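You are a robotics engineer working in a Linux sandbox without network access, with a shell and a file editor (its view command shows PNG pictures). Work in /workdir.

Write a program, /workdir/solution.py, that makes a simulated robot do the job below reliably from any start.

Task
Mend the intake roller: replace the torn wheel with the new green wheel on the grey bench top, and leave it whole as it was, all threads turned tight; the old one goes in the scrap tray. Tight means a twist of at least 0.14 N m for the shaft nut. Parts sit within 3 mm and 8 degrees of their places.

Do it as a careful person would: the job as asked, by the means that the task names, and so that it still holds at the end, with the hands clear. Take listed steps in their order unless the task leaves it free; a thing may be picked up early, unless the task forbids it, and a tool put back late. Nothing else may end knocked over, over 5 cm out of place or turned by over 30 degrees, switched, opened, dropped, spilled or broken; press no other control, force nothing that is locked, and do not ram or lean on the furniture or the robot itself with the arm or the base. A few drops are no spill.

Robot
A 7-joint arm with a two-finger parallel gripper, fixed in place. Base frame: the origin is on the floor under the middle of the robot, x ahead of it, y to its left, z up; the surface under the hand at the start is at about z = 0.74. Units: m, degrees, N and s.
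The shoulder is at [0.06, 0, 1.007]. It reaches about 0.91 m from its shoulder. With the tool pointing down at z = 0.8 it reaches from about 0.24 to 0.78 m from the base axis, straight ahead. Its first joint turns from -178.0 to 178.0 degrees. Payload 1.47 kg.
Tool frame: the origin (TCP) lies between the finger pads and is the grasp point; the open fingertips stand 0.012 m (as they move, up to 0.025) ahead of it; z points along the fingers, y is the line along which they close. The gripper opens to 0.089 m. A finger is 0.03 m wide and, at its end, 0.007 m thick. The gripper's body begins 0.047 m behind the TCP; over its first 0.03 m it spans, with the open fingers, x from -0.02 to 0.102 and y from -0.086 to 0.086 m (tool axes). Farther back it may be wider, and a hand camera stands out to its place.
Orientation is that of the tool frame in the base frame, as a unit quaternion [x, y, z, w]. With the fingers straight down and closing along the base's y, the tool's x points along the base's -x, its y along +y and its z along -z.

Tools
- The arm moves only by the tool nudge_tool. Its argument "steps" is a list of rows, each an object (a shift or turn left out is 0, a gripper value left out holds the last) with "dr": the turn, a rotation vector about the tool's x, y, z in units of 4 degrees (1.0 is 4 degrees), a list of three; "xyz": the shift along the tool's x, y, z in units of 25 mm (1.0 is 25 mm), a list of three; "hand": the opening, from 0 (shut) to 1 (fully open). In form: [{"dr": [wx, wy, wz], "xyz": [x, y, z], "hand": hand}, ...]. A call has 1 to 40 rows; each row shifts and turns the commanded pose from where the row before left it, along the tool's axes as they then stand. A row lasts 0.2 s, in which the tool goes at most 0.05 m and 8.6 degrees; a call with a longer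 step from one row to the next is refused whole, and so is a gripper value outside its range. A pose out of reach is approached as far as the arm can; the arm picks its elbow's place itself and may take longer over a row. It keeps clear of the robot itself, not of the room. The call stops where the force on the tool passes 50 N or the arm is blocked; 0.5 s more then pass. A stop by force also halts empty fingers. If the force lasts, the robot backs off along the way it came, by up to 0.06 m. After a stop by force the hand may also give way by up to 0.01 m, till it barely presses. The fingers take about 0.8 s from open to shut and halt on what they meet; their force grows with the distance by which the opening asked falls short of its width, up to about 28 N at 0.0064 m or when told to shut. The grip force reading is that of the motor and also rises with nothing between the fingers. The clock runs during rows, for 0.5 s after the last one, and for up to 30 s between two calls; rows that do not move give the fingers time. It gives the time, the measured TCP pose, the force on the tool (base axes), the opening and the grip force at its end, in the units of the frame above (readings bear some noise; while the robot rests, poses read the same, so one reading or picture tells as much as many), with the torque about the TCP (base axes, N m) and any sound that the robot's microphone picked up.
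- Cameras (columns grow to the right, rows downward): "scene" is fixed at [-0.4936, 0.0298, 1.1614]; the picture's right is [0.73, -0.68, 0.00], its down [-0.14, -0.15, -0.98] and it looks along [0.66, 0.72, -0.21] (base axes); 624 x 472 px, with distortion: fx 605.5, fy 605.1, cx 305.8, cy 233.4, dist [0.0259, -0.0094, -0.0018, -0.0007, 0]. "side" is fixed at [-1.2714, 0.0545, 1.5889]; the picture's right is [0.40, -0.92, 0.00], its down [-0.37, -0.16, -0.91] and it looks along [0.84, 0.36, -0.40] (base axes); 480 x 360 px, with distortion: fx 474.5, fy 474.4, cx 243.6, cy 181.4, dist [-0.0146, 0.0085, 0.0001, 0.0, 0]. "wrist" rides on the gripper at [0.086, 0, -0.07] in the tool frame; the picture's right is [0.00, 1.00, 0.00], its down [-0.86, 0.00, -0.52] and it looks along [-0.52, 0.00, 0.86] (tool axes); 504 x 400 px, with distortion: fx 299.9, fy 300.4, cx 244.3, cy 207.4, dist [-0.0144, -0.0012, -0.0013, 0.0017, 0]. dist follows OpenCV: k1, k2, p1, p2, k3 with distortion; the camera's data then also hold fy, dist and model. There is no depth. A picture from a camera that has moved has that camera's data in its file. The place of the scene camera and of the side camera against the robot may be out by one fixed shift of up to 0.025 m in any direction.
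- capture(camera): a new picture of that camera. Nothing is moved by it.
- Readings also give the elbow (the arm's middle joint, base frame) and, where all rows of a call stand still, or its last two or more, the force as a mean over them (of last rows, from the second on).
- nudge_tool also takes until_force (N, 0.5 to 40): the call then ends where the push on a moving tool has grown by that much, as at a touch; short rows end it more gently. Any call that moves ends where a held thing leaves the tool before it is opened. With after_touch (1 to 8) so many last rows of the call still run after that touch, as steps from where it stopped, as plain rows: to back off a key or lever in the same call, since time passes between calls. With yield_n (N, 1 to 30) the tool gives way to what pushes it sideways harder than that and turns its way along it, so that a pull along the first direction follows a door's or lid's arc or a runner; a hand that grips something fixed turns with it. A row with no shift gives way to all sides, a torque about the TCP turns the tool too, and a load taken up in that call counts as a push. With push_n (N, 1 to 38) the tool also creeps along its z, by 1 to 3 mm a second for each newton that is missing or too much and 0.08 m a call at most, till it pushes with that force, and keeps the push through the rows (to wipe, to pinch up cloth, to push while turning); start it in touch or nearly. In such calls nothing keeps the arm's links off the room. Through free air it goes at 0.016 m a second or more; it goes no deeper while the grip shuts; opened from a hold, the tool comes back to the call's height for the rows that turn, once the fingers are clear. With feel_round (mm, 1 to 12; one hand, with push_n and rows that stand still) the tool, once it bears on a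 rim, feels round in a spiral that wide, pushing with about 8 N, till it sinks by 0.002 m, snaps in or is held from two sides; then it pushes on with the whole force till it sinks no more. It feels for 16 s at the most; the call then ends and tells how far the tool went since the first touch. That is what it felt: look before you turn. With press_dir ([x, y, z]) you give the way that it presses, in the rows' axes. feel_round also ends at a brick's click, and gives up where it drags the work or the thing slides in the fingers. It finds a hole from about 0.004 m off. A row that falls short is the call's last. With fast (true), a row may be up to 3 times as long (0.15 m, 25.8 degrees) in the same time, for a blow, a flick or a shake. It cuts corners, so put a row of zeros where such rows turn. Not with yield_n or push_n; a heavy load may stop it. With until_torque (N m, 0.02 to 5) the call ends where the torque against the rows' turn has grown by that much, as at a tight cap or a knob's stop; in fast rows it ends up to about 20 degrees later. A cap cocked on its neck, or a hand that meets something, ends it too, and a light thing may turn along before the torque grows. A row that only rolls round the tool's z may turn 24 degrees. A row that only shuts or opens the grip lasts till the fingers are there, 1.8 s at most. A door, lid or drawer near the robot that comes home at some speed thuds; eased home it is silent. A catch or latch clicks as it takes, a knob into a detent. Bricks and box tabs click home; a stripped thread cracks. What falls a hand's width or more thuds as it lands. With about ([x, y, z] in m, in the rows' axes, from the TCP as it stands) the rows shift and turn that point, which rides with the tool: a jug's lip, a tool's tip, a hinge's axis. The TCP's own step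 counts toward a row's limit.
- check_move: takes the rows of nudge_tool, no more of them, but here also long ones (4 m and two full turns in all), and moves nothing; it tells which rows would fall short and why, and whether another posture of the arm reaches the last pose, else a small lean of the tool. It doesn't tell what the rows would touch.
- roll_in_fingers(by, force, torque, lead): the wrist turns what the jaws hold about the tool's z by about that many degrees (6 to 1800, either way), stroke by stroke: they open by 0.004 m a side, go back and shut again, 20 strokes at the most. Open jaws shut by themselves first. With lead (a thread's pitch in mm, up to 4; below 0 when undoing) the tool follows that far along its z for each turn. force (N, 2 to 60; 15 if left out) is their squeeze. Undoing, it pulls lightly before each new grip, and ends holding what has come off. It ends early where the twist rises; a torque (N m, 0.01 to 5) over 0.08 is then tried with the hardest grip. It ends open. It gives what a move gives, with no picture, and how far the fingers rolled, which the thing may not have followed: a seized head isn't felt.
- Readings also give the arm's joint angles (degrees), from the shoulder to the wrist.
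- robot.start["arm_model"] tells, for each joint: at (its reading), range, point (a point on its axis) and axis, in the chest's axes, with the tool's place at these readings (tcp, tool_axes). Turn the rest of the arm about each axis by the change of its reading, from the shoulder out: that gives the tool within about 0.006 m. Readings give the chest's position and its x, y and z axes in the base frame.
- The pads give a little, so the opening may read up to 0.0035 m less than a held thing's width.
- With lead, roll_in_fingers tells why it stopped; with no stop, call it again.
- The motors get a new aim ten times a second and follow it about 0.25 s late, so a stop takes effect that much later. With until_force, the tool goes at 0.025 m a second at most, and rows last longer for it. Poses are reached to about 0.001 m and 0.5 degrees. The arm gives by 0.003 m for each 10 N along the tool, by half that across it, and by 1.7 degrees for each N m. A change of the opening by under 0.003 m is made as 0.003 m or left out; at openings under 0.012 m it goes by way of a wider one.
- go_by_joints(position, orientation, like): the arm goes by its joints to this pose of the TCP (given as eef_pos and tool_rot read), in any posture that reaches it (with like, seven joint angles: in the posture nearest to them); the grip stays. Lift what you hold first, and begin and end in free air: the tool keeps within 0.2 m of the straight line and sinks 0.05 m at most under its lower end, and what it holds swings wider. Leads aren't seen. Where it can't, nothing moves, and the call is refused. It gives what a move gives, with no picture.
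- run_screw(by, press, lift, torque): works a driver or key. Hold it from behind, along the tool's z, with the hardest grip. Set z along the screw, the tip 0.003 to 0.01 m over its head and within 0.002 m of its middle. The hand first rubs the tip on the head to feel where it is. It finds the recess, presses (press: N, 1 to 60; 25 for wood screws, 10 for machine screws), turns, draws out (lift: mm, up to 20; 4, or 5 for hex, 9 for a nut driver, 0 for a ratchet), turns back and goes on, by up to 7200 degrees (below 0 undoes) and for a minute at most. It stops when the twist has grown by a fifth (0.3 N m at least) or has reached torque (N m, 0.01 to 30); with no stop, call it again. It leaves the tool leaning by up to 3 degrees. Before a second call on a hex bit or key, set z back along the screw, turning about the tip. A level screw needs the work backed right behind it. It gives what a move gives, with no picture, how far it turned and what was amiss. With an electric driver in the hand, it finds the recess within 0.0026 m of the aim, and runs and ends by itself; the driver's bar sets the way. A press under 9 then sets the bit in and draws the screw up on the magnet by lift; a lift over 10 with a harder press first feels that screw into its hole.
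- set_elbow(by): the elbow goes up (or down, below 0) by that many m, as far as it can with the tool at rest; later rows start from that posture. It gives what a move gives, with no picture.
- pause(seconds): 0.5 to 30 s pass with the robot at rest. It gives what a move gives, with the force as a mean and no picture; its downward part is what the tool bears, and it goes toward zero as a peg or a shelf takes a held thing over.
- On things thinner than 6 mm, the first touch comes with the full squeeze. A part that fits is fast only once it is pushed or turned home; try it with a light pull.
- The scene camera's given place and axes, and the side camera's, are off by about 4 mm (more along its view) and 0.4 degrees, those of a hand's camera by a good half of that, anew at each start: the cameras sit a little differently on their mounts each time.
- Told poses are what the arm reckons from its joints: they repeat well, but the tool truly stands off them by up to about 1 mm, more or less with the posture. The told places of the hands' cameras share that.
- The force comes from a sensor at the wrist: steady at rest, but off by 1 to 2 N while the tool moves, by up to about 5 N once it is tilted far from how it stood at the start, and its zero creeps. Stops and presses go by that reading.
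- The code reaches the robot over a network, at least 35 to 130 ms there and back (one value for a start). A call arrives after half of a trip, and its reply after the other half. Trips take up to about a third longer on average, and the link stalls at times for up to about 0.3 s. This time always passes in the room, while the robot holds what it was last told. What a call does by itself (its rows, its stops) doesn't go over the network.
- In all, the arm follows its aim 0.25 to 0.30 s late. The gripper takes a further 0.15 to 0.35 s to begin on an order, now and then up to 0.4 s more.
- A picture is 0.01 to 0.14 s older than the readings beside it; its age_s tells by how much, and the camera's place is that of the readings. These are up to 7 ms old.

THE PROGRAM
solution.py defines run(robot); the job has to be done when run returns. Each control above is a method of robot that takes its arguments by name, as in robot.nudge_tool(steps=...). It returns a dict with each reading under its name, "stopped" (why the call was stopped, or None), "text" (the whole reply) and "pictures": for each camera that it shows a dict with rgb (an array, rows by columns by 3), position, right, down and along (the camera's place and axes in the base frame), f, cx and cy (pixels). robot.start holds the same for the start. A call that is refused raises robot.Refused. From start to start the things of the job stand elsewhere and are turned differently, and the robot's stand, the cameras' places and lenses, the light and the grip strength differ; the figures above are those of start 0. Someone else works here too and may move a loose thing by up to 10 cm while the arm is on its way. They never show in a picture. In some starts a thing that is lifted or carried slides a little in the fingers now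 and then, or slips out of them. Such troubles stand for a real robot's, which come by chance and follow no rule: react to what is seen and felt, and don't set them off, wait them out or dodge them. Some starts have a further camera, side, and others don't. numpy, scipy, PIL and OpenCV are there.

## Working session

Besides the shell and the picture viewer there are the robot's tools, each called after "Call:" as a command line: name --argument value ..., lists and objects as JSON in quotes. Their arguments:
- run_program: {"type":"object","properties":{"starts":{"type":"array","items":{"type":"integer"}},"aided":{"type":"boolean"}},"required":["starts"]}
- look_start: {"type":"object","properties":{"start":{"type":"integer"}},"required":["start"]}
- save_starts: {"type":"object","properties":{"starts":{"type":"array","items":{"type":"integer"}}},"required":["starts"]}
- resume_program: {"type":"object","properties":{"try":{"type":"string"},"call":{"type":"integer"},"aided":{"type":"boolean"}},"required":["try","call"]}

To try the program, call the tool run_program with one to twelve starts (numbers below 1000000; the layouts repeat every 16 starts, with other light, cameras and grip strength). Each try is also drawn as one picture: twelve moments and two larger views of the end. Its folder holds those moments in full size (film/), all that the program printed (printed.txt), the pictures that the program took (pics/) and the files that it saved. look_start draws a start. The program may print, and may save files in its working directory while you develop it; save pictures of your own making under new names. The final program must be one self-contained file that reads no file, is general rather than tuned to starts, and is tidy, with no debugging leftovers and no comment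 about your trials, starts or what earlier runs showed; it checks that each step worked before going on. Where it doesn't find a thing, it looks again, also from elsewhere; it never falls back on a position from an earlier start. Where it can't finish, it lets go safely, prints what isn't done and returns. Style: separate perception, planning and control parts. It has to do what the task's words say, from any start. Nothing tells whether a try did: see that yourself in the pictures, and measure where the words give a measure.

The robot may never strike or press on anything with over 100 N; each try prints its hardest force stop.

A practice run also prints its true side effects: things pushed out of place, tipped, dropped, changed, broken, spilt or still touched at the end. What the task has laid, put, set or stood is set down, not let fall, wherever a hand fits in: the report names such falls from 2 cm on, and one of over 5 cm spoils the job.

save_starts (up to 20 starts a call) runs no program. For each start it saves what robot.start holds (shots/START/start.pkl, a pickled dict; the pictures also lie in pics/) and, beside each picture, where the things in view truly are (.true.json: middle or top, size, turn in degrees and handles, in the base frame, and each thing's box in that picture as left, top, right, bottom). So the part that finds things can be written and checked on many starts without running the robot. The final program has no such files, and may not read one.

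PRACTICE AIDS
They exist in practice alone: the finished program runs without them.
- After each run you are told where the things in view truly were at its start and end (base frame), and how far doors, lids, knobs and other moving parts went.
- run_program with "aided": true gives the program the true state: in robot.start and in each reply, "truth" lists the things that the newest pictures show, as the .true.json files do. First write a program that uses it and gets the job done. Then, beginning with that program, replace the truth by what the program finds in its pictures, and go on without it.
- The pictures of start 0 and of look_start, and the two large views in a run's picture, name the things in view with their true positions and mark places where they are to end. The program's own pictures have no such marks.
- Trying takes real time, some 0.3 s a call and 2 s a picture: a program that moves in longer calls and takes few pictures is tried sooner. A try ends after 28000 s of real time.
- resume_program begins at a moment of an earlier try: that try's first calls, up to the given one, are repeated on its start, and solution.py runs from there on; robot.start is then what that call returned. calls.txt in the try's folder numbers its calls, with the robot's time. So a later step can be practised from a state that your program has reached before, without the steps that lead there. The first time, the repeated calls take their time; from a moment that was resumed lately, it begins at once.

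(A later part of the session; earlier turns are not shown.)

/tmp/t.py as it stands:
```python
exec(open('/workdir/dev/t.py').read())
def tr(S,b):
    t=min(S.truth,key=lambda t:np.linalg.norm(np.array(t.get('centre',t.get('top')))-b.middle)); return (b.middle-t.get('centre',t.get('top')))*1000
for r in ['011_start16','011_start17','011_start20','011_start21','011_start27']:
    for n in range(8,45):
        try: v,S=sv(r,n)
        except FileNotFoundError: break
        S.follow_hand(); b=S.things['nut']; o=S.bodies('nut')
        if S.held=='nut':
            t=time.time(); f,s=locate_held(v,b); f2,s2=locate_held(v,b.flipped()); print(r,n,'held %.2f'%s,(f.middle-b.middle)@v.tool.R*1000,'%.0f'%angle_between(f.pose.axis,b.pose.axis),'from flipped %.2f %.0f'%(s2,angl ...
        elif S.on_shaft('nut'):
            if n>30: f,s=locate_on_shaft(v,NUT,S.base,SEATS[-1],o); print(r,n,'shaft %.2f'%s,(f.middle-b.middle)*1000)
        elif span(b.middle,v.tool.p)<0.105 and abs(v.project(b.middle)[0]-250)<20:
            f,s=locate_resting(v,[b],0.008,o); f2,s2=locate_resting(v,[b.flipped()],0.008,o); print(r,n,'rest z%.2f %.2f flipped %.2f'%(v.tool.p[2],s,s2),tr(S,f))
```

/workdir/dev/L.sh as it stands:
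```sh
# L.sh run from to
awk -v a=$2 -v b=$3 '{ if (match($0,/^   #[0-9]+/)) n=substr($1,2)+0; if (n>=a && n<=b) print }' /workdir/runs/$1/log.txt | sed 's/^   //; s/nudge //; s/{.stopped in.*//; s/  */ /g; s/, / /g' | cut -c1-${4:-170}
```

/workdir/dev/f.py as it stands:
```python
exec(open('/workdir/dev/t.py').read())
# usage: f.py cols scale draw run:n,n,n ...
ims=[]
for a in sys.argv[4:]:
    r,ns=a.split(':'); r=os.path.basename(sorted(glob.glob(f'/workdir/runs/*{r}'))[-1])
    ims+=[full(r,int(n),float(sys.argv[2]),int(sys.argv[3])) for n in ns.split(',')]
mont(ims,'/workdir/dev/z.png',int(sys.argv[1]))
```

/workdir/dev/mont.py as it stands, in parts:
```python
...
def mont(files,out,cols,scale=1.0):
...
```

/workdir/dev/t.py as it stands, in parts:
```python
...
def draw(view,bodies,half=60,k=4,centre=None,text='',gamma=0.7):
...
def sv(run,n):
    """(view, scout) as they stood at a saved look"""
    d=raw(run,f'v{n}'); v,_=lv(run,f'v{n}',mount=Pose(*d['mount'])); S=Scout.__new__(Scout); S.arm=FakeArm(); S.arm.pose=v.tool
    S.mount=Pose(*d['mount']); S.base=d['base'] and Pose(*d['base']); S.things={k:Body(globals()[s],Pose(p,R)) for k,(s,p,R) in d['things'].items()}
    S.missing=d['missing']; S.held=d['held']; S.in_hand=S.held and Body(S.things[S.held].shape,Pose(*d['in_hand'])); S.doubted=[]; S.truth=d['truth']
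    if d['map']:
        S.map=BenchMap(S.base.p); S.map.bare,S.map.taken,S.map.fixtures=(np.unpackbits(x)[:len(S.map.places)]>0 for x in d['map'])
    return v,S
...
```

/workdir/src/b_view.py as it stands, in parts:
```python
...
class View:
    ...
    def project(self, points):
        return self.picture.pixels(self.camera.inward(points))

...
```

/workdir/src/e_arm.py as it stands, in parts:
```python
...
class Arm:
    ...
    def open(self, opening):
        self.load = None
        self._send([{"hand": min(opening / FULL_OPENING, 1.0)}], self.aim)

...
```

Call:
run_program --starts '[32,33,34,35,36,37,38,39]' --aided true

```text
start 32: the program ran to its end; ended at 1681 s after 1107 calls; force stops 0; side effects: none; picture: runs/016_start32/film.png
truly, at the start (base frame, m): roller pulley middle [0.018, 0.665, 0.778], turned 0.0 degrees; green wheel middle [0.018, 0.665, 0.797], turned 0.0 degrees; hex spacer middle [0.018, 0.665, 0.818], turned 0.0 degrees; green wheel middle [0.164, 0.619, 0.751], turned 108.0 degrees; hex spacer middle [0.018, 0.665, 0.86], turned 0.0 degrees; green wheel middle [0.018, 0.665, 0.88], turned 0.0 degrees; shaft collar middle [0.018, 0.665, 0.897], turned 0.0 degrees; shaft nut middle [0.018, 0.665, 0.912], turned 0.0 degrees; torn wheel middle [0.018, 0.665, 0.839], turned 0.0 degrees; scrap tray top [0.353, 0.672, 0.744], turned -6.0 degrees
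truly, at the end (base frame, m): roller pulley middle [0.018, 0.665, 0.778], turned 0.0 degrees; green wheel middle [0.018, 0.665, 0.797], turned 0.0 degrees; hex spacer middle [0.018, 0.665, 0.818], turned 0.0 degrees; green wheel middle [0.198, 0.609, 0.765], turned 167.0 degrees; hex spacer middle [0.245, 0.5, 0.75], turned 120.0 degrees; green wheel middle [-0.037, 0.466, 0.751], turned 8.0 degrees; shaft collar middle [-0.002, 0.566, 0.746], turned 15.0 degrees; shaft nut middle [0.094, 0.566, 0.747], turned 4.0 degrees; torn wheel middle [0.353, 0.673, 0.755], turned -7.0 degrees; scrap tray top [0.353, 0.672, 0.744], turned -6.0 degrees; scrap tray middle [0.353, 0.672, 0.76], turned -6.0 degrees; intake roller leaflet middle [-0.092, 0.891, 0.873], turned 5.0 degrees
[101 v11] INJECT nut [102.6 546.4 970.8]
[104 v11] take off nut: part has left fingers.
[133 v15] INJECT collar [-50.8 524.2 970.5]
[136 v15] take off collar: part has left fingers.
[250 v30] INJECT new wheel [ 18.8 655.  953.9]
[253 v30] put on new wheel: part has left fingers.
[274 v32] INJECT new wheel [175.6 512.9 970.4]
[277 v32] put on new wheel: part has left fingers.
[318 v39] put on new wheel: new wheel needs a new grip.
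[363 v44] put on new wheel: new wheel needs a new grip.
[401 v49] put on new wheel: new wheel needs a new grip.
[440 v54] put on new wheel: new wheel needs a new grip.
[479 v59] put on new wheel: new wheel needs a new grip.
[517 v64] put on new wheel: new wheel needs a new grip.
[555 v69] put on new wheel: new wheel needs a new grip.
[590 v74] put on new wheel: new wheel needs a new grip.
[625 v79] put on new wheel: new wheel needs a new grip.
[660 v84] put on new wheel: new wheel needs a new grip.
[697 v89] put on new wheel: new wheel needs a new grip.
[735 v94] put on new wheel: new wheel needs a new grip.
[770 v99] put on new wheel: new wheel needs a new grip.
[806 v104] put on new wheel: new wheel needs a new grip.
[842 v109] put on new wheel: new wheel needs a new grip.
[880 v114] put on new wheel: new wheel needs a new grip.
[916 v119] put on new wheel: new wheel needs a new grip.
[954 v124] put on new wheel: new wheel needs a new grip.
[991 v129] put on new wheel: new wheel needs a new grip.
[1029 v134] put on new wheel: new wheel needs a new grip.
[1067 v139] put on new wheel: new wheel needs a new grip.
[1105 v144] put on new wheel: new wheel needs a new grip.
[1105 v144] Not done: put on new wheel, and all that follows it.

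start 33: the program ran to its end; ended at 1218 s after 771 calls; force stops 0; side effects: none; picture: runs/016_start33/film.png
truly, at the start (base frame, m): roller pulley middle [0.529, -0.412, 0.778], turned -135.0 degrees; green wheel middle [0.529, -0.412, 0.797], turned -135.0 degrees; hex spacer middle [0.529, -0.412, 0.818], turned -135.0 degrees; green wheel middle [0.441, -0.533, 0.751], turned -137.0 degrees; hex spacer middle [0.529, -0.412, 0.86], turned -135.0 degrees; green wheel middle [0.529, -0.412, 0.88], turned -135.0 degrees; shaft collar middle [0.529, -0.412, 0.897], turned -135.0 degrees; shaft nut middle [0.529, -0.412, 0.912], turned -135.0 degrees; torn wheel middle [0.529, -0.412, 0.839], turned -135.0 degrees; scrap tray top [0.315, -0.625, 0.744], turned -105.0 degrees
truly, at the end (base frame, m): roller pulley middle [0.528, -0.412, 0.778], turned -135.0 degrees; green wheel middle [0.528, -0.412, 0.797], turned -135.0 degrees; hex spacer middle [0.528, -0.412, 0.818], turned -135.0 degrees; green wheel middle [0.529, -0.412, 0.839], turned -135.0 degrees; hex spacer middle [0.529, -0.412, 0.859], turned -135.0 degrees; green wheel middle [0.529, -0.412, 0.88], turned -135.0 degrees; shaft collar middle [0.529, -0.412, 0.897], turned -136.0 degrees; shaft nut middle [0.532, -0.252, 0.754], turned 92.0 degrees; torn wheel middle [0.315, -0.626, 0.755], turned 161.0 degrees
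[290 v33] INJECT top wheel [ 500.4 -203.5  945.3]
[293 v33] put on top wheel: part has left fingers.
[323 v37] INJECT top wheel [ 468.7 -359.6  970.4]
[326 v37] put on top wheel: part has left fingers.
[356 v42] INJECT top wheel [ 442.3 -281.8  969.7]
[359 v42] put on top wheel: part has left fingers.
[418 v50] put on collar: part has left fingers.
[475 v58] INJECT nut [ 505.3 -325.4  970.5]
[478 v58] screw nut on tight: part has left fingers.
[523 v65] screw nut on tight: nut needs a new grip.
[565 v77] screw nut on tight: nut is not in sight.
[600 v88] screw nut on tight: nut is not in sight.
[638 v100] screw nut on tight: hand cannot get at nut.
[664 v108] screw nut on tight: hand cannot get at nut.
[697 v118] screw nut on tight: hand cannot get at nut.
[730 v128] screw nut on tight: hand cannot get at nut.
[770 v140] screw nut on tight: nut is not in sight.
[770 v140] Not done: screw nut on tight, and all that follows it.

start 34: the program ran to its end; ended at 921 s after 579 calls; force stops 0; side effects: none; picture: runs/016_start34/film.png
truly, at the start (base frame, m): roller pulley middle [0.565, 0.183, 0.778], turned -90.0 degrees; green wheel middle [0.565, 0.183, 0.797], turned -90.0 degrees; hex spacer middle [0.565, 0.183, 0.818], turned -90.0 degrees; green wheel middle [0.471, 0.166, 0.751], turned 107.0 degrees; hex spacer middle [0.565, 0.183, 0.86], turned -90.0 degrees; green wheel middle [0.565, 0.183, 0.88], turned -90.0 degrees; shaft collar middle [0.565, 0.183, 0.897], turned -90.0 degrees; shaft nut middle [0.565, 0.183, 0.912], turned -90.0 degrees; torn wheel middle [0.565, 0.183, 0.839], turned -90.0 degrees; scrap tray top [0.499, -0.091, 0.744], turned -8.0 degrees
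truly, at the end (base frame, m): roller pulley middle [0.565, 0.183, 0.778], turned -90.0 degrees; green wheel middle [0.565, 0.183, 0.797], turned -90.0 degrees; hex spacer middle [0.565, 0.183, 0.818], turned -90.0 degrees; green wheel middle [0.565, 0.183, 0.839], turned 90.0 degrees; hex spacer middle [0.565, 0.182, 0.859], turned -90.0 degrees; green wheel middle [0.565, 0.182, 0.88], turned -30.0 degrees; shaft collar middle [0.565, 0.183, 0.897], turned -90.0 degrees; shaft nut middle [0.565, 0.183, 0.912], turned -13.0 degrees; torn wheel middle [0.499, -0.091, 0.755], turned 16.0 degrees; scrap tray top [0.499, -0.092, 0.744], turned -8.0 degrees; scrap tray middle [0.499, -0.092, 0.76], turned -8.0 degrees; intake roller leaflet middle [0.78, 0.164, 0.873], turned -75.0 degrees; guard nut middle [0.54, 0.472, 0.758], turned -90.0 degrees
[159 v18] INJECT top wheel [392.2 355.5 819.1]
[162 v18] take off top wheel: part has left fingers.
[215 v25] INJECT middle wheel [544.1  62.7 970.9]
[218 v25] lay torn wheel in scrap tray: part has left fingers.
[333 v40] put on top wheel: part has left fingers.
[358 v44] put on top wheel: fingers did not close on top wheel.
[385 v48] INJECT top wheel [375.2 458.6 970.1]
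[388 v48] put on top wheel: part has left fingers.
[417 v52] INJECT top wheel [475.7 235.  969.4]
[420 v52] put on top wheel: part has left fingers.
[579 v66] The roller is mended.

start 35: the program ran to its end; ended at 3931 s after 1695 calls; force stops 0; side effects: none; picture: runs/016_start35/film.png
truly, at the start (base frame, m): roller pulley middle [0.168, 0.615, 0.778], turned 0.0 degrees; green wheel middle [0.168, 0.615, 0.797], turned 0.0 degrees; hex spacer middle [0.168, 0.615, 0.818], turned 0.0 degrees; green wheel middle [0.236, 0.708, 0.751], turned -99.0 degrees; hex spacer middle [0.168, 0.615, 0.86], turned 0.0 degrees; green wheel middle [0.168, 0.615, 0.88], turned 0.0 degrees; shaft collar middle [0.168, 0.615, 0.897], turned 0.0 degrees; shaft nut middle [0.168, 0.615, 0.912], turned 0.0 degrees; torn wheel middle [0.168, 0.615, 0.839], turned 0.0 degrees; scrap tray top [0.361, 0.54, 0.744], turned -23.0 degrees
truly, at the end (base frame, m): roller pulley middle [0.168, 0.615, 0.778], turned -1.0 degrees; green wheel middle [0.168, 0.615, 0.797], turned -1.0 degrees; hex spacer middle [0.168, 0.615, 0.818], turned -1.0 degrees; green wheel middle [0.168, 0.615, 0.861], turned 179.0 degrees; hex spacer middle [0.223, 0.43, 0.75], turned -10.0 degrees; green wheel middle [0.03, 0.564, 0.751], turned 11.0 degrees; shaft collar middle [0.084, 0.604, 0.746], turned -89.0 degrees; shaft nut middle [-0.083, 0.605, 0.754], turned 117.0 degrees; torn wheel middle [0.168, 0.615, 0.839], turned -1.0 degrees; scrap tray top [0.38, 0.533, 0.744], turned -28.0 degrees; scrap tray middle [0.38, 0.533, 0.76], turned -28.0 degrees; intake roller leaflet middle [0.291, 0.897, 0.873], turned -14.0 degrees; guard nut middle [-0.121, 0.59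, 0.758], turned 0.0 degrees; guard nut middle [-0.171, 0.59, 0.758], turned 0.0 degrees; fuse guard middle [-0.196, 0.666, 0.763], turned 0.0 degrees; guard board middle [-0.197, 0.63, 0.751], turned 0.0 degrees
72 v38] lay torn wheel in scrap tray: middle wheel is no longer as it was.
[297 v43] lay torn wheel in scrap tray: middle wheel is no longer as it was.
[324 v48] lay torn wheel in scrap tray: middle wheel is no longer as it was.
[351 v53] lay torn wheel in scrap tray: middle wheel is no longer as it was.
[378 v58] lay torn wheel in scrap tray: middle wheel is no longer as it was.
[405 v63] lay torn wheel in scrap tray: middle wheel is no longer as it was.
[432 v68] lay torn wheel in scrap tray: middle wheel is no longer as it was.
[459 v73] lay torn wheel in scrap tray: middle wheel is no longer as it was.
[492 v78] lay torn wheel in scrap tray: fingers did not close on middle wheel.
[526 v83] lay torn wheel in scrap tray: fingers did not close on middle wheel.
[575 v93] lay torn wheel in scrap tray: hand cannot get at middle wheel.
[603 v99] lay torn wheel in scrap tray: hand cannot get at middle wheel.
[686 v107] put on new wheel: new wheel does not go down shaft.
[732 v108] put on new wheel: new wheel does not go down shaft.
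[777 v109] put on new wheel: new wheel does not go down shaft.
[822 v110] put on new wheel: new wheel does not go down shaft.
[869 v111] put on new wheel: new wheel does not go down shaft.
[913 v112] put on new wheel: new wheel does not go down shaft.
[956 v113] put on new wheel: new wheel does not go down shaft.
[1002 v114] put on new wheel: new wheel does not go down shaft.
[1025 v118] put on new wheel: new wheel needs a new grip.
[1085 v121] put on new wheel: new wheel does not go down shaft.
[1132 v122] put on new wheel: new wheel does not go down shaft.
[1169 v123] put on new wheel: new wheel does not go down shaft.
[1212 v124] put on new wheel: new wheel does not go down shaft.
[1255 v125] put on new wheel: new wheel does not go down shaft.
[1302 v126] put on new wheel: new wheel does not go down shaft.
[1346 v127] put on new wheel: new wheel does not go down shaft.
[1393 v128] put on new wheel: new wheel does not go down shaft.
[1440 v129] put on new wheel: new wheel does not go down shaft.
[1477 v130] put on new wheel: new wheel does not go down shaft.
[1522 v131] put on new wheel: new wheel does not go down shaft.
[1552 v135] put on new wheel: new wheel needs a new grip.
[1611 v138] put on new wheel: new wheel does not go down shaft.
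[1656 v139] put on new wheel: new wheel does not go down shaft.
[1686 v140] put on new wheel: new wheel does not go down shaft.
[1686 v140] Not done: put on new wheel, and all that follows it.

start 36: the program ran to its end; ended at 1451 s after 816 calls; force stops 6, the hardest at 52 N; side effects: ir torn was dropped, not set down; picture: runs/016_start36/film.png
truly, at the start (base frame, m): roller pulley middle [0.665, 0.183, 0.778], turned -90.0 degrees; green wheel middle [0.665, 0.183, 0.797], turned -90.0 degrees; hex spacer middle [0.665, 0.183, 0.818], turned -90.0 degrees; green wheel middle [0.628, 0.019, 0.751], turned -46.0 degrees; hex spacer middle [0.665, 0.183, 0.86], turned -90.0 degrees; green wheel middle [0.665, 0.183, 0.88], turned -90.0 degrees; shaft collar middle [0.665, 0.183, 0.897], turned -90.0 degrees; shaft nut middle [0.665, 0.183, 0.912], turned -90.0 degrees; torn wheel middle [0.665, 0.183, 0.839], turned -90.0 degrees; scrap tray top [0.613, -0.121, 0.744], turned -69.0 degrees
truly, at the end (base frame, m): roller pulley middle [0.665, 0.183, 0.778], turned -90.0 degrees; green wheel middle [0.665, 0.183, 0.797], turned -90.0 degrees; hex spacer middle [0.665, 0.183, 0.818], turned -90.0 degrees; green wheel middle [0.628, 0.019, 0.751], turned -46.0 degrees; hex spacer middle [0.498, 0.038, 0.75], turned 95.0 degrees; green wheel middle [0.46, 0.328, 0.751], turned -67.0 degrees; shaft collar middle [0.563, 0.292, 0.746], turned -71.0 degrees; shaft nut middle [0.53, 0.248, 0.747], turned -115.0 degrees; torn wheel middle [0.644, -0.017, 0.782], turned -89.0 degrees; scrap tray middle [0.613, -0.121, 0.76], turned -69.0 degrees
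le wheel [618.6 -76.8 970.4]
[243 v28] lay torn wheel in scrap tray: part has left fingers.
[268 v33] lay torn wheel in scrap tray: middle wheel is no longer as it was.
[293 v38] lay torn wheel in scrap tray: middle wheel is no longer as it was.
[317 v43] lay torn wheel in scrap tray: middle wheel is no longer as it was.
[344 v48] lay torn wheel in scrap tray: middle wheel is no longer as it was.
[368 v53] lay torn wheel in scrap tray: middle wheel is no longer as it was.
[392 v58] lay torn wheel in scrap tray: middle wheel is no longer as it was.
[416 v63] lay torn wheel in scrap tray: middle wheel is no longer as it was.
[440 v68] lay torn wheel in scrap tray: middle wheel is no longer as it was.
[464 v73] lay torn wheel in scrap tray: middle wheel is no longer as it was.
[488 v78] lay torn wheel in scrap tray: middle wheel is no longer as it was.
[512 v83] lay torn wheel in scrap tray: middle wheel is no longer as it was.
[536 v88] lay torn wheel in scrap tray: middle wheel is no longer as it was.
[563 v93] lay torn wheel in scrap tray: middle wheel is no longer as it was.
[590 v98] lay torn wheel in scrap tray: middle wheel is no longer as it was.
[614 v103] lay torn wheel in scrap tray: middle wheel is no longer as it was.
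[638 v108] lay torn wheel in scrap tray: middle wheel is no longer as it was.
[686 v118] lay torn wheel in scrap tray: middle wheel is no longer as it was.
[754 v136] lay torn wheel in scrap tray: arm stopped in row 3: force on tool passed its limit at 50 N (readings are from after stop); commanded pose is now measured one.
[767 v138] lay torn wheel in scrap tray: arm stopped in row 5: force on tool passed its limit at 50 N (readings are from after stop); commanded pose is now measured one.
[779 v140] lay torn wheel in scrap tray: arm stopped in row 5: force on tool passed its limit at 50 N (readings are from after stop); commanded pose is now measured one.
[791 v142] lay torn wheel in scrap tray: arm stopped in row 5: force on tool passed its limit at 50 N (readings are from after stop); commanded pose is now measured one.
[803 v144] lay torn wheel in scrap tray: arm stopped in row 5: force on tool passed its limit at 52 N (readings are from after stop); commanded pose is now measured one.
[815 v146] lay torn wheel in scrap tray: arm stopped in row 4: force on tool passed its limit at 50 N (readings are from after stop); commanded pose is now measured one.
[815 v146] Not done: lay torn wheel in scrap tray, and all that follows it.

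start 37: the program ran to its end; ended at 893 s after 529 calls; force stops 0; side effects: none; picture: runs/016_start37/film.png
truly, at the start (base frame, m): roller pulley middle [0.483, 0.458, 0.778], turned -45.0 degrees; green wheel middle [0.483, 0.458, 0.797], turned -45.0 degrees; hex spacer middle [0.483, 0.458, 0.818], turned -45.0 degrees; green wheel middle [0.382, 0.503, 0.751], turned -24.0 degrees; hex spacer middle [0.483, 0.458, 0.86], turned -45.0 degrees; green wheel middle [0.483, 0.458, 0.88], turned -45.0 degrees; shaft collar middle [0.483, 0.458, 0.897], turned -45.0 degrees; shaft nut middle [0.483, 0.458, 0.912], turned -45.0 degrees; torn wheel middle [0.483, 0.458, 0.839], turned -45.0 degrees; scrap tray top [0.635, 0.227, 0.744], turned 4.0 degrees
truly, at the end (base frame, m): roller pulley middle [0.483, 0.458, 0.778], turned -45.0 degrees; green wheel middle [0.483, 0.458, 0.797], turned -45.0 degrees; hex spacer middle [0.483, 0.458, 0.818], turned -45.0 degrees; green wheel middle [0.483, 0.458, 0.839], turned 15.0 degrees; hex spacer middle [0.483, 0.458, 0.86], turned -45.0 degrees; green wheel middle [0.483, 0.458, 0.88], turned -45.0 degrees; shaft collar middle [0.482, 0.458, 0.897], turned -44.0 degrees; shaft nut middle [0.483, 0.458, 0.912], turned 43.0 degrees; torn wheel middle [0.636, 0.225, 0.755], turned -91.0 degrees; scrap tray top [0.635, 0.227, 0.744], turned 4.0 degrees; intake roller leaflet middle [0.638, 0.564, 0.873], turned -53.0 degrees; scrap tray middle [0.635, 0.227, 0.76], turned 4.0 degrees; guard nut middle [0.261, 0.645, 0.758], turned -45.0 degrees; guard nut middle [0.225, 0.68, 0.758], turned -45.0 degrees
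[137 v14] INJECT collar [265.  471.7 970.3]
[140 v14] take off collar: part has left fingers.
[164 v18] INJECT top wheel [476.3 450.1 920.7]
[167 v18] take off top wheel: part has left fingers.
[186 v20] INJECT top wheel [400.6 261.8 870.5]
[189 v20] take off top wheel: part has left fingers.
[249 v28] INJECT middle wheel [626.6 225.8 817.7]
[252 v28] lay torn wheel in scrap tray: part has left fingers.
[276 v33] lay torn wheel in scrap tray: middle wheel is no longer as it was.
[529 v62] The roller is mended.

start 38: the program ran to its end; ended at 1136 s after 695 calls; force stops 0; side effects: ir torn was dropped, not set down; picture: runs/016_start38/film.png
truly, at the start (base frame, m): roller pulley middle [0.387, -0.483, 0.778], turned -135.0 degrees; green wheel middle [0.387, -0.483, 0.797], turned -135.0 degrees; hex spacer middle [0.387, -0.483, 0.818], turned -135.0 degrees; green wheel middle [0.347, -0.618, 0.751], turned 27.0 degrees; hex spacer middle [0.387, -0.483, 0.86], turned -135.0 degrees; green wheel middle [0.387, -0.483, 0.88], turned -135.0 degrees; shaft collar middle [0.387, -0.483, 0.897], turned -135.0 degrees; shaft nut middle [0.387, -0.483, 0.912], turned -135.0 degrees; torn wheel middle [0.387, -0.483, 0.839], turned -135.0 degrees
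truly, at the end (base frame, m): roller pulley middle [0.387, -0.483, 0.778], turned -135.0 degrees; green wheel middle [0.387, -0.483, 0.797], turned -135.0 degrees; hex spacer middle [0.387, -0.483, 0.818], turned -135.0 degrees; green wheel middle [0.387, -0.483, 0.839], turned 45.0 degrees; hex spacer middle [0.387, -0.483, 0.859], turned -135.0 degrees; green wheel middle [0.387, -0.483, 0.88], turned -135.0 degrees; shaft collar middle [0.387, -0.483, 0.897], turned -134.0 degrees; shaft nut middle [0.387, -0.483, 0.912], turned 29.0 degrees; torn wheel middle [0.203, -0.774, 0.769], turned 138.0 degrees; scrap tray top [0.21, -0.732, 0.744], turned -126.0 degrees; guard nut middle [0.574, -0.261, 0.758], turned -135.0 degrees; guard nut middle [0.609, -0.225, 0.758], turned -135.0 degrees; intake roller leaflet middle [0.654, -0.612, 0.873], turned -135.0 degrees; scrap tray middle [0.21, -0.732, 0.76], turned -126.0 degrees; white standoff middle [0.644, -0.19, 0.768], turned -135.0 degrees; guard board middle [0.655, -0.236, 0.751], turned -135.0 degrees
[105 v11] INJECT nut [ 471.5 -352.3  869.6]
[108 v11] take off nut: part has left fingers.
[212 v24] INJECT middle wheel [ 202.6 -722.9  970.2]
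[215 v24] lay torn wheel in scrap tray: part has left fingers.
[347 v41] INJECT nut [ 341.8 -416.4  969.4]
[350 v41] screw nut on tight: part has left fingers.
[383 v46] INJECT nut [ 396.2 -287.4 1019.6]
[386 v46] screw nut on tight: part has left fingers.
[437 v53] screw nut on tight: nut needs a new grip.
[479 v58] screw nut on tight: nut needs a new grip.
[514 v63] screw nut on tight: nut needs a new grip.
[557 v68] screw nut on tight: nut needs a new grip.
[592 v73] screw nut on tight: nut needs a new grip.
[695 v79] The roller is mended.

start 39: the program ran to its end; ended at 704 s after 430 calls; force stops 0; side effects: none; picture: runs/016_start39/film.png
truly, at the start (base frame, m): roller pulley middle [0.665, 0.183, 0.778], turned -90.0 degrees; green wheel middle [0.665, 0.183, 0.797], turned -90.0 degrees; hex spacer middle [0.665, 0.183, 0.818], turned -90.0 degrees; green wheel middle [0.767, 0.14, 0.751], turned 34.0 degrees; hex spacer middle [0.665, 0.183, 0.86], turned -90.0 degrees; green wheel middle [0.665, 0.183, 0.88], turned -90.0 degrees; shaft collar middle [0.665, 0.183, 0.897], turned -90.0 degrees; shaft nut middle [0.665, 0.183, 0.912], turned -90.0 degrees; torn wheel middle [0.665, 0.183, 0.839], turned -90.0 degrees; scrap tray top [0.65, -0.129, 0.744], turned -57.0 degrees
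truly, at the end (base frame, m): roller pulley middle [0.665, 0.183, 0.778], turned -90.0 degrees; green wheel middle [0.665, 0.183, 0.797], turned -90.0 degrees; hex spacer middle [0.665, 0.183, 0.818], turned -90.0 degrees; green wheel middle [1.023, -0.323, 0.751], turned -104.0 degrees; hex spacer middle [1.079, -0.117, 0.751], turned -7.0 degrees; green wheel middle [0.535, 0.338, 0.751], turned -71.0 degrees; shaft collar middle [0.581, 0.038, 0.746], turned -103.0 degrees; shaft nut middle [0.529, 0.248, 0.747], turned -115.0 degrees; torn wheel middle [0.652, -0.129, 0.755], turned -74.0 degrees
[183 v20] INJECT upper spacer [663.8  61.7 971.1]
[186 v20] take off upper spacer: part has left fingers.
[286 v41] INJECT new wheel [607.9 157.9 970.1]
[289 v41] put on new wheel: part has left fingers.
[324 v52] put on new wheel: new wheel is not in sight.
[359 v63] put on new wheel: new wheel is not in sight.
[394 v74] put on new wheel: new wheel is not in sight.
[429 v85] put on new wheel: new wheel is not in sight.
[429 v85] Not done: put on new wheel, and all that follows it.
```

```bash
cd /workdir && cat > dev/V.sh <<'E'
# V.sh run from to : only views, fits and setbacks
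sh /workdir/dev/L.sh $1 $2 $3 200 | grep -E '^!!|^ (rest|held|any_|on_s)|VIEW' | sed -E 's/ mid / /; s/dyaw [-0-9.]+ //; s/TRUE ([a-z]+) [a-z]+ d/T:\1/; s/\[ /[/g; s/([0-9]{3})\.[0-9]?/\1/g; s/Trying to [^:]*://; s/ tilt / t/g; s/ yaw / y/' | tr '\n' '|' | sed 's/| VIEW /\n/g'; echo
E
sh dev/V.sh 016_start32 277 445; sh dev/V.sh 016_start33 478 640; sh dev/V.sh 016_start35 215 300;  python dev/f.py 4 0.9 1 016_start32:42,43,44,47 016_start33:65,66,99,100 016_start35:33,37,38 016_start36:29
```

```text
 VIEW v33| any_ WHEEL [406 452 751] y46 t180 s0.59 T:green [1.5 0.3 0.2] t180
v34| any_ WHEEL [405 452 751] y49 t180 s0.52 T:green [0.9 0.2 0.1] t180
v35| any_ WHEEL [405 451 751] y47 t180 s0.60 T:green [0.3 -0.1 0.5] t180
v36| rest WHEEL [404 451 751] y47 t180 s0.59 T:green [-0.1 -0.1 0.5] t180
v37
v38| held WHEEL [197 610 816] y42 t90 s0.42 slid [0.1 0. -0.7] [0.2 -0.3 0.4] T:green [-0.1 -1. -0.6] t90
v39| rest WHEEL [200 609 765] y42 t90 s0.36 T:green [-0.4 -0.9 0.6] t90|!!  the new wheel needs a new grip.
v40| rest WHEEL [200 609 765] y43 t90 s0.41 T:green [-0.1 -1. 0.6] t90
v41| rest WHEEL [201 609 765] y42 t90 s0.42 T:green [0.2 -0.3 0.6] t90
v42
v43| held WHEEL [198 609 816] y77 t90 s0.39 slid [1. 0.2 -1.4] [-7.3 -0.3 -4.5] T:green [0.5 -0.2 1.8] t90
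v44| rest WHEEL [198 609 765] y76 t90 s0.36 T:green [0.3 -0.2 0.6] t90|!!  the new wheel needs a new grip.
v45| rest WHEEL [198 610 765] y77 t90 s0.44 T:green [0.3 -0. 0.6] t90
v46| rest WHEEL [198 610 765] y77 t90 s0.37 T:green [0.4 -0. 0.5] t90
v47
v48| held WHEEL [202 589 817] y76 t90 s0.44 slid [1.2 0.1 -1.1] [14.2 -0.4 8.6] T:green [0.8 -0.1 1.8] t90
v49| rest WHEEL [203 589 765] y76 t90 s0.37 T:green [0.1 -0.1 0.6] t90|!!  the new wheel needs a new grip.
v50| rest WHEEL [203 589 765] y77 t90 s0.37 T:green [0.3 -0.4 0.6] t90
v51| rest WHEEL [203 589 765] y76 t90 s0.36 T:green [-0. -0.2 0.5] t90
v52
v53| held WHEEL [198 609 817] y77 t90 s0.39 slid [1.2 0.4 -1.4] [2.1 -0.2 1.3] T:green [0.6 -0.2 2.1] t90
v54| rest WHEEL [198 609 765] y77 t90 s0.35 T:green [0.4 0.2 0.6] t90|!!  the new wheel needs a new grip.
v55| rest WHEEL [198 609 765] y78 t90 s0.39 T:green [0.4 0.3 0.6] t90|
 VIEW v59| any_ NUT [718 -240 756] y44 t68 s0.10 T:guard [3.5 -50.4 -1.9] t0| any_ NUT [611 -279 752] y-1 t21 s0.55 T:shaft [-4. -0.3 5.5] t180
v60| any_ NUT [614 -279 748 ] y-0 t0 s0.60 T:shaft [-0.2 0. 1. ] t180
v61| any_ NUT [615 -279 748 ] y-0 t180 s0.49 T:shaft [0.1 -0.1 1. ] t180
v62| rest NUT [613 -278 748] y-0 t180 s0.51 T:shaft [-1.1 0.1 1.1] t180
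v63
v64| held NUT [526 -252 806] y-178 t92 s0.48 slid [-1.7 0. 2. ] [0.1 1.5 -0. ] T:shaft [-1.9 -0.3 0.2] t90
v65| rest NUT [531 -252 754] y-177 t90 s0.42 T:shaft [-0.2 -0.2 0.4] t90|!!  the nut needs a new grip.
v66| rest NUT [525 -260 754] y-173 t90 s0.07 T:shaft [-6.2 -8.4 0.4] t90| any_ NUT [533 -259 748 ] y0 t180 s0.20 T:shaft [1.9 -7.3 -6. ] t90
v67| any_ NUT [531 -254 753] y132 t152 s0.28 T:shaft [-0.2 -2.8 -0.4] t90
v68| any_ NUT [530 -259 751] y-131 t163 s0.18 T:shaft [-1.3 -7.3 -2.2] t90
v69| any_ NUT [530 -258 748 ] y-0 t180 s0.20 T:shaft [-1.3 -6.8 -6. ] t90
v70| any_ NUT [707 -243 755] y-137 t129 s0.14 T:guard [-7.6 -53.1 -2.1] t0| any_ NUT [533 -254 752] y-133 t22 s0.28 T:shaft [1.6 -2.3 -1.4] t90
v71
v72| any_ NUT [532 -254 754] y71 t143 s0.20 T:shaft [0.8 -2.3 0.7] t90
v73| any_ NUT [531 -258 754] y-91 t90 s0.23 T:shaft [-1. -6.2 0.2] t90
v74| any_ NUT [531 -254 754] y172 t90 s0.35 T:shaft [-0.1 -2.2 0.2] t90
v75| any_ NUT [533 -259 748 ] y-0 t180 s0.21 T:shaft [1. -7.3 -6. ] t90
v76| any_ NUT [986 -20. 756 ] y-136 t110 s0.34 T:shaft [454 232 2. ] t90
v77| any_ NUT [994 -18.4 754] y46 t90 s0.29 T:white [173 65.6 -13.8] t0|!!  the nut is not in sight.
v78| any_ NUT [533 -259 748 ] y-3 t180 s0.19 T:shaft [1.6 -7. -6. ] t90
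v79| any_ NUT [531 -255 753] y135 t153 s0.28 T:shaft [-0.3 -3.2 -0.6] t90
v80| any_ NUT [529 -258 754] y170 t148 s0.19 T:shaft [-2.6 -6.5 0.1] t90
v81| any_ NUT [529 -260 755] y-116 t135 s0.25 T:shaft [-3. -8.8 1.6] t90
v82| any_ NUT [710 -246 755 ] y-132 t141 s0.09 T:guard [-4.6 -56.8 -3. ] t0| any_ NUT [530 -253 755] y115 t137 s0.28 T:shaft [-1.7 -1.6 1.4] t90
v83
v84| any_ NUT [520 -260 755] y179 t103 s0.19 T:shaft [-11.9 -8.4 1.6] t90
v85| any_ NUT [528 -258 755] y-117 t129 s0.25 T:shaft [-3.5 -6.9 1.9] t90
v86| any_ NUT [532 -253 754] y179 t90 s0.37 T:shaft [-0. -1.2 0.2] t90
v87| any_ NUT [532 -258 748 ] y-1 t180 s0.22 T:shaft [0.8 -6.7 -6. ] t90
v88|!!  the nut is not in sight.
v89| any_ NUT [534 -259 748 ] y1 t180 s0.22 T:shaft [2. -7.3 -6. ] t90
v90| any_ NUT [531 -254 753] y132 t152 s0.28 T:shaft [-0.5 -2.8 -0.4] t90
v91| any_ NUT [530 -260 748 ] y0 t180 s0.18 T:shaft [-1.1 -8.4 -6. ] t90
v92| any_ NUT [529 -260 755] y-115 t134 s0.24 T:shaft [-2.6 -8.3 1.6] t90
v93| any_ NUT [707 -244 754] y-129 t144 s0.07 T:guard [-7.2 -54.3 -3.4] t0| any_ NUT [534 -254 753] y45 t154 s0.29 T:shaft [2.3 -2.6 -0.8] t90
v94
v95| any_ NUT [523 -261 756] y-162 t114 s0.17 T:shaft [-8.8 -9.5 2.1] t90
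v96| any_ NUT [530 -253 753] y117 t150 s0.24 T:shaft [-1.6 -1.3 -0.1] t90
v97| any_ NUT [531 -253 754] y179 t90 s0.37 T:shaft [-0.4 -1.7 0.2] t90
v98| any_ NUT [533 -259 748 ] y2 t180 s0.22 T:shaft [1.5 -7.4 -6. ] t90
v99| any_ NUT [998 -21.1 755] y37 t73 s0.35 T:shaft [466 230 1.8] t90
v100| any_ NUT [994 -30. 755] y-133 t101 s0.43 T:white [173 54. -12.6] t0|!!  the hand cannot get at the nut.
v101| any_ NUT [1089 135 755] y-135 t137 s0.09 T:white [268 219 -12.6] t0|
!! INJECT middle wheel [164 604 943]|!!  the part has left the fingers.
v28| rest TRAY [360 539 760] y67 t0 s0.72 T:scrap [-0.7 -0.2 0.4] t0
v29| any_ TORN_WHEEL [432 520 767] y-14 t69 s0.29 T:scrap [71.4 -19.1 7.6] t0| any_ TORN_WHEEL [183 247 767] y-90 t65 s0.69 T:hex [-39.7 -182 17.6] t0
v30| any_ TORN_WHEEL [171 239 765] y102 t90 s0.17 T:hex [-51.2 -190 15.4] t0
v31| any_ TORN_WHEEL [413 488 767] y-30 t69 s0.31 T:scrap [52.6 -51.9 7.6] t0| any_ TORN_WHEEL [365 246 767] y-89 t69 s0.12 T:hex [142 -183 17.6] t0
v32| any_ TORN_WHEEL [418 485 765] y-22 t90 s0.39 T:scrap [57.7 -54.6 5.4] t0
v33| any_ TORN_WHEEL [425 477 765] y135 t90 s0.31 T:scrap [64.3 -62.4 5.4] t0|!!  the hand cannot get at the middle wheel.
v34| rest TRAY [360 539 760] y67 t0 s0.73 T:scrap [-0.6 -0.1 0.4] t0
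v35| any_ TORN_WHEEL [430 514 765] y158 t90 s0.40 T:scrap [69.9 -26. 5.4] t0
v36| any_ TORN_WHEEL [432 519 765] y157 t90 s0.35 T:scrap [71.7 -20.8 5.4] t0
v37| any_ TORN_WHEEL [424 518 765] y149 t90 s0.33 T:scrap [63.5 -21.6 5.4] t0
v38| rest TORN_WHEEL [432 510 765] y152 t90 s0.22 T:scrap [71.6 -29.2 5.4] t0|!!  the middle wheel is no longer as it was.
v39| rest TRAY [360 539 760] y67 t0 s0.73 T:scrap [-0.8 -0.6 0.4] t0
v40| any_ TORN_WHEEL [437 529 765] y-22 t90 s0.37 T:scrap [76.4 -10.1 5.4] t0
v41| any_ TORN_WHEEL [441 538 765] y-22 t90 s0.47 T:scrap [80.4 -1.7 5.4] t0
v42| any_ TORN_WHEEL [430 532 765] y150 t90 s0.30 T:scrap [69.8 -7.6 5.4] t0
v43| rest TORN_WHEEL [438 526 765] y153 t90 s0.22 T:scrap [77.9 -14. 5.4] t0|!!  the middle wheel is no longer as it was.|
```

View /workdir/dev/z.png

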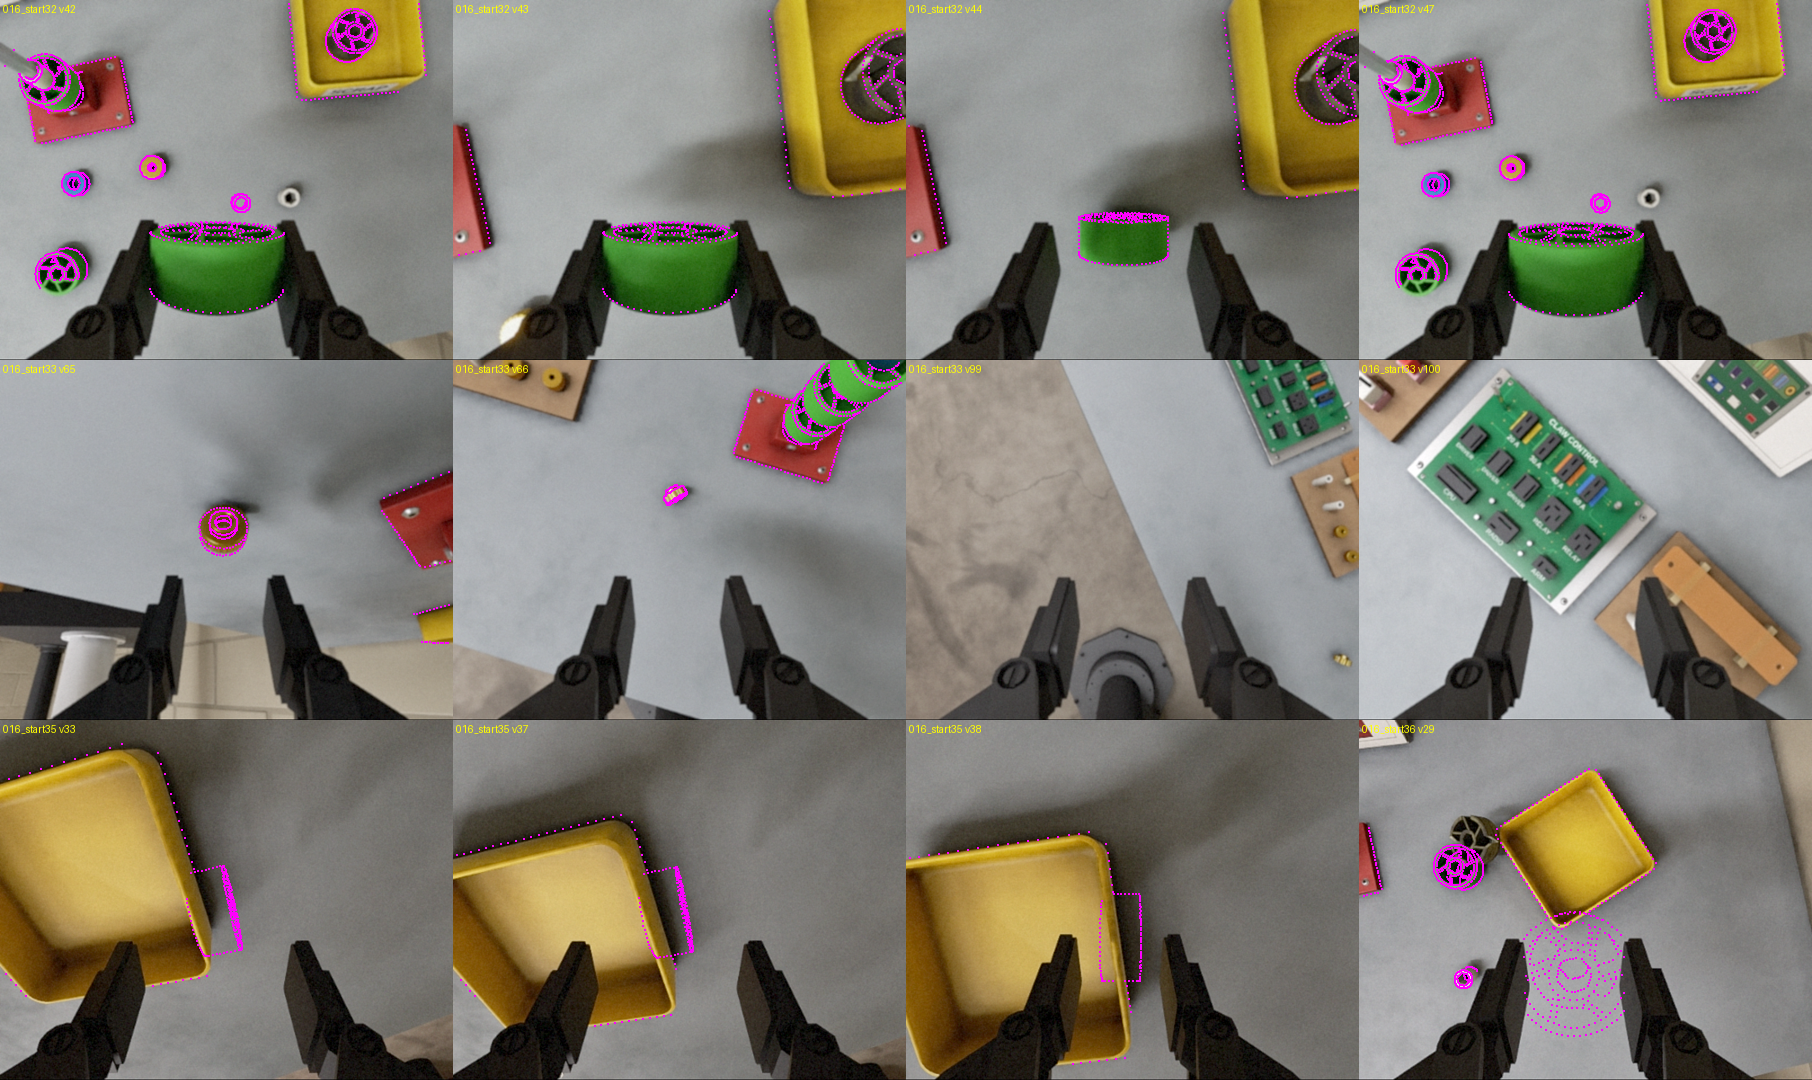

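```bash
cd /workdir && sh dev/V.sh 016_start38 386 595 | cut -c1-120; sh dev/L.sh 016_start34 345 358 150; sh dev/V.sh 016_start37 252 300 | cut -c1-200; sh dev/L.sh 016_start36 756 767 130 | cut -c1-130; cat > dev/t10.py <<'E'
exec(open('/workdir/dev/t.py').read())
ims=[]
for run,n,tn in (('016_start33',66,'shaft nut'),('016_start33',68,'shaft nut'),('016_start33',74,'shaft nut'),('013_start18',57,'shaft nut'),('016_start36',29,'torn wheel'),('016_start37',30,'torn wheel'),('016_start38',26,'torn wheel'),('016_start38',28,'torn wheel'),('016_start34',27,'torn wheel'),('016_start34',29,'torn wheel'),('016_start35',27,'torn wheel'),('016_start32',42,'torn wheel')):
    v,S=sv(run,n); T=[t for t in S.truth if t['name']==tn]
    if T: ims.append(draw(v,[],20 if tn[0]=='s' else 50,7.5 if tn[0]=='s' else 3,v.project(np.array(T[0]['centre'])),f'{run} {n}',1.0))
mont(ims,'/workdir/dev/z.png',6)
E
python dev/t10.py
```

```text
 VIEW v47| any_ NUT [511 -362 746] y0 t0 s0.60 T:shaft [0.4 0.2 -0.1] t180
v48| any_ NUT [511 -363 746] y-0 t0 s0.62 T:shaft [0.3 0. -0.1] t180
v49| any_ NUT [511 -362 747] y1 t180 s0.50 T:shaft [0.4 0.8 0.3] t180
v50| rest NUT [511 -361 747] y1 t180 s0.58 T:shaft [0.1 1.2 0.3] t180
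v51
v52| held NUT [218 -493 802] y138 t103 s0.52 slid [-2.9 -0.2 4.8] [-0.1 13.4 0. ] T:shaft [-3.4 3.3 -2.8] t90
v53| rest NUT [219 -495 746] y-12 t180 s0.51 T:shaft [0.2 -0.2 -0.2] t180|!!  the nut needs a new grip.
v54| rest NUT [219 -495 746] y-12 t180 s0.50 T:shaft [0.3 -0.5 -0.2] t180
v55| rest NUT [219 -494 746] y-12 t180 s0.57 T:shaft [0. 0.4 -0.1] t180
v56
v57| held NUT [218 -493 801] y138 t104 s0.51 slid [-2.5 -0.2 4.8] [0. 14.3 -0. ] T:shaft [-3.2 3.7 -3.1] t90
v58| rest NUT [223 -498 746] y17 t180 s0.50 T:shaft [0.9 -0.1 -0.1] t180|!!  the nut needs a new grip.
v59| rest NUT [223 -498 746] y17 t180 s0.53 T:shaft [0.8 -0.7 -0.1] t180
v60| rest NUT [223 -498 746] y17 t180 s0.57 T:shaft [0.2 -0.5 -0.1] t180
v61
v62| held NUT [220 -495 803] y138 t103 s0.52 slid [-1.5 -0.2 3.3] [-0.2 13.3 0.1] T:shaft [-2.2 2.8 -2.6] t90
v63| rest NUT [221 -495 746] y47 t180 s0.52 T:shaft [0.1 0.7 -0.1] t180|!!  the nut needs a new grip.
v64| rest NUT [221 -496 746] y47 t180 s0.51 T:shaft [0.3 -0.2 -0.1] t180
v65| rest NUT [221 -495 747 ] y47 t180 s0.58 T:shaft [0.1 0.4 -0. ] t180
v66
v67| held NUT [472 -349 803] y94 t93 s0.46 slid [-1.7 -0.1 2. ] [-0. 2.4 0. ] T:shaft [0. 3. -1.1] t90
v68| rest NUT [472 -353 753] y94 t90 s0.35 T:shaft [0.5 1.5 -0.6] t90|!!  the nut needs a new grip.
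v69| rest NUT [473 -355 753] y95 t90 s0.39 T:shaft [1. 0. -0.6] t90
v70| rest NUT [472 -355 753] y94 t90 s0.44 T:shaft [0.1 -0.2 -0.5] t90
v71
v72| held NUT [223 -499 798] y109 t20 s0.56 slid [0.7 -0. 1.7] [0. 20. -0.] T:shaft [0.6 -1.4 -1.9] t1
v73| rest NUT [221 -490 746] y170 t0 s0.62 T:shaft [0.4 0.6 -0.1] t0|!!  the nut needs a new grip.
v74| rest NUT [221 -491 746] y170 t0 s0.66 T:shaft [0.4 -0.6 -0.1] t0|
#345 t542.1 n5 [394.7 373.8 969.7] [-0.2 0.1] F [-0.4 -0.3 0.3] Tz 0.01 op 66.7 0.1 
#346 t543.7 n5 [394.1 374.1 829.3] [-0.2 0.1] F [-0.5 -0.4 0.5] Tz 0.01 op 66.7 0.1 
 VIEW v43
 any_ WHEEL mid [394.3 373.2 751.3] yaw 56 tilt 0 s0.61 TRUE green wheel d [-0.7 0.2 0.3] dyaw -0.3 tilt 0
< study True
> pick_up top wheel
#350 t550.8 n1 [394.2 373.7 829.5] [-0.2 0.1] F [-0.5 -0.5 0.4] Tz 0.0 op 66.7 0.0 
#351 t552.4 n5 [394.6 373.7 969.3] [-0.3 0.3] F [-0.3 -0.1 0.5] Tz 0.0 op 66.7 0.1 
#352 t554.0 n5 [387.6 365.6 969.3] [-0. 31.1] F [-0.5 -0.3 0.4] Tz -0.01 op 66.7 0.0 
#353 t555.7 n6 [388.1 366.5 818. ] [-0. 31.] F [-0.6 -0.1 0.3] Tz -0.02 op 66.7 0.1 
 VIEW v44
 rest WHEEL mid [394.1 373. 751. ] yaw 116 tilt 0 s0.61 TRUE green wheel d [-0.9 0. 0. ] dyaw -0.5 tilt 0
#356 t560.3 n13 f5 [387.4 365.7 769.5] [-0. 31.] F [-0.7 -0.5 0.5] Tz -0.02 op 66.7 0.1 
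#357 t561.7 n1 [387.4 365.7 769.5] [-0. 31.] F [-0.4 -0.2 0.6] Tz -0.01 op 38.9 0.1 
!! Trying to put on the top wheel: the fingers did not close on the top wheel.
> back_off
 VIEW v29| rest TRAY [635 227 760] y4 t0 s0.69 T:scrap [0.4 -0. 0.7] t0
v30| any_ TORN_WHEEL [683 150 766] y-72 t90 s0.29 T:torn [47.2 -75. 11.1] t0| any_ TORN_WHEEL [637 225 755] y29 t0 s0.44 T:torn [1.4 0.3 0.7] t0| any_ TORN_WHEEL [603 161 766] y75 t90 s0.39 T:torn [-3
v31| any_ TORN_WHEEL [324 104 768] y-158 t72 s0.34 T:green [-64.4 -187 17.2] t0
v32| any_ TORN_WHEEL [314 94. 766] y-60 t90 s0.52 T:green [-74.2 -198 15.1] t0
v33| rest TORN_WHEEL [313 102 766] y-61 t90 s0.01 T:green [-76. -189 15.1] t0|!!  the middle wheel is no longer as it was.
v34| rest TRAY [635 226 760] y4 t0 s0.70 T:scrap [0.1 -0.1 0.8] t0
v35| any_ TORN_WHEEL [610 163 766] y92 t90 s0.60 T:torn [-25.5 -62. 11.1] t0
v36| any_ TORN_WHEEL [621 162 766] y90 t90 s0.61 T:torn [-14.6 -62.2 11.1] t0
v37| any_ TORN_WHEEL [627 167 768] y-104 t70 s0.29 T:torn [-8.4 -57.4 13.3] t0
v38| any_ TORN_WHEEL [611 163 766] y94 t90 s0.61 T:torn [-24.4 -62. 11.1] t0
v39| any_ TORN_WHEEL [621 163 766] y90 t90 s0.59 T:torn [-14.3 -61.9 11.1] t0|
#756 t1375.0 n3 f12 [ 315. -344.5 969.6] [ 0.2 25.5] F [-0.2 0.3 0.3] Tz -0.04 op 70.3 0.0 {'stops so far': '1 the hardest at 50 N
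> scrap middle wheel
> find tray
#757 t1378.0 n12 [515.5 -99.7 969.8] [-0.1 31.1] F [-0.5 0.7 0.4] Tz -0.07 op 70.3 0.1 {'stops so far': '1 the hardest at 50 N'}
 VIEW v137
 rest TRAY mid [ 613.3 -121.5 760.5] yaw 20 tilt 0 s0.68 TRUE scrap tray d [ 0.3 -0.5 0.5] dyaw 29.2 tilt 0
> find middle wheel
#760 t1382.6 n12 [ 308. -338.2 969. ] [-0. 31.] F [-0.1 0.3 0.4] Tz -0.03 op 70.3 0.1 {'stops so far': '1 the hardest at 50 N'}
 VIEW v138
 rest TORN_WHEEL mid [ 364.1 -408.3 765.2] yaw 90 tilt 90 s0.36 TRUE scrap tray d [-248.9 -287.3 5.2] dyaw 8.6 tilt 0
> pick_up middle wheel
#764 t1385.4 n1 [ 308.4 -337.9 969. ] [ 0. 30.9] F [-0.2 0.5 0.4] Tz -0.05 op 37.4 0.1 {'stops so far': '1 the hardest at 50 N'}
#765 t1386.9 n10 [ 323.9 -355.1 968. ] [16.3 25.3] F [-2.3 4.7 2.0] Tz -0.35 op 37.4 0.0 row 5: the force on the tool passed its l
!! Trying to lay the torn wheel in the scrap tray: the arm stopped in row 5: the force on the tool passed its limit at 50 N (the r
> back_off
```

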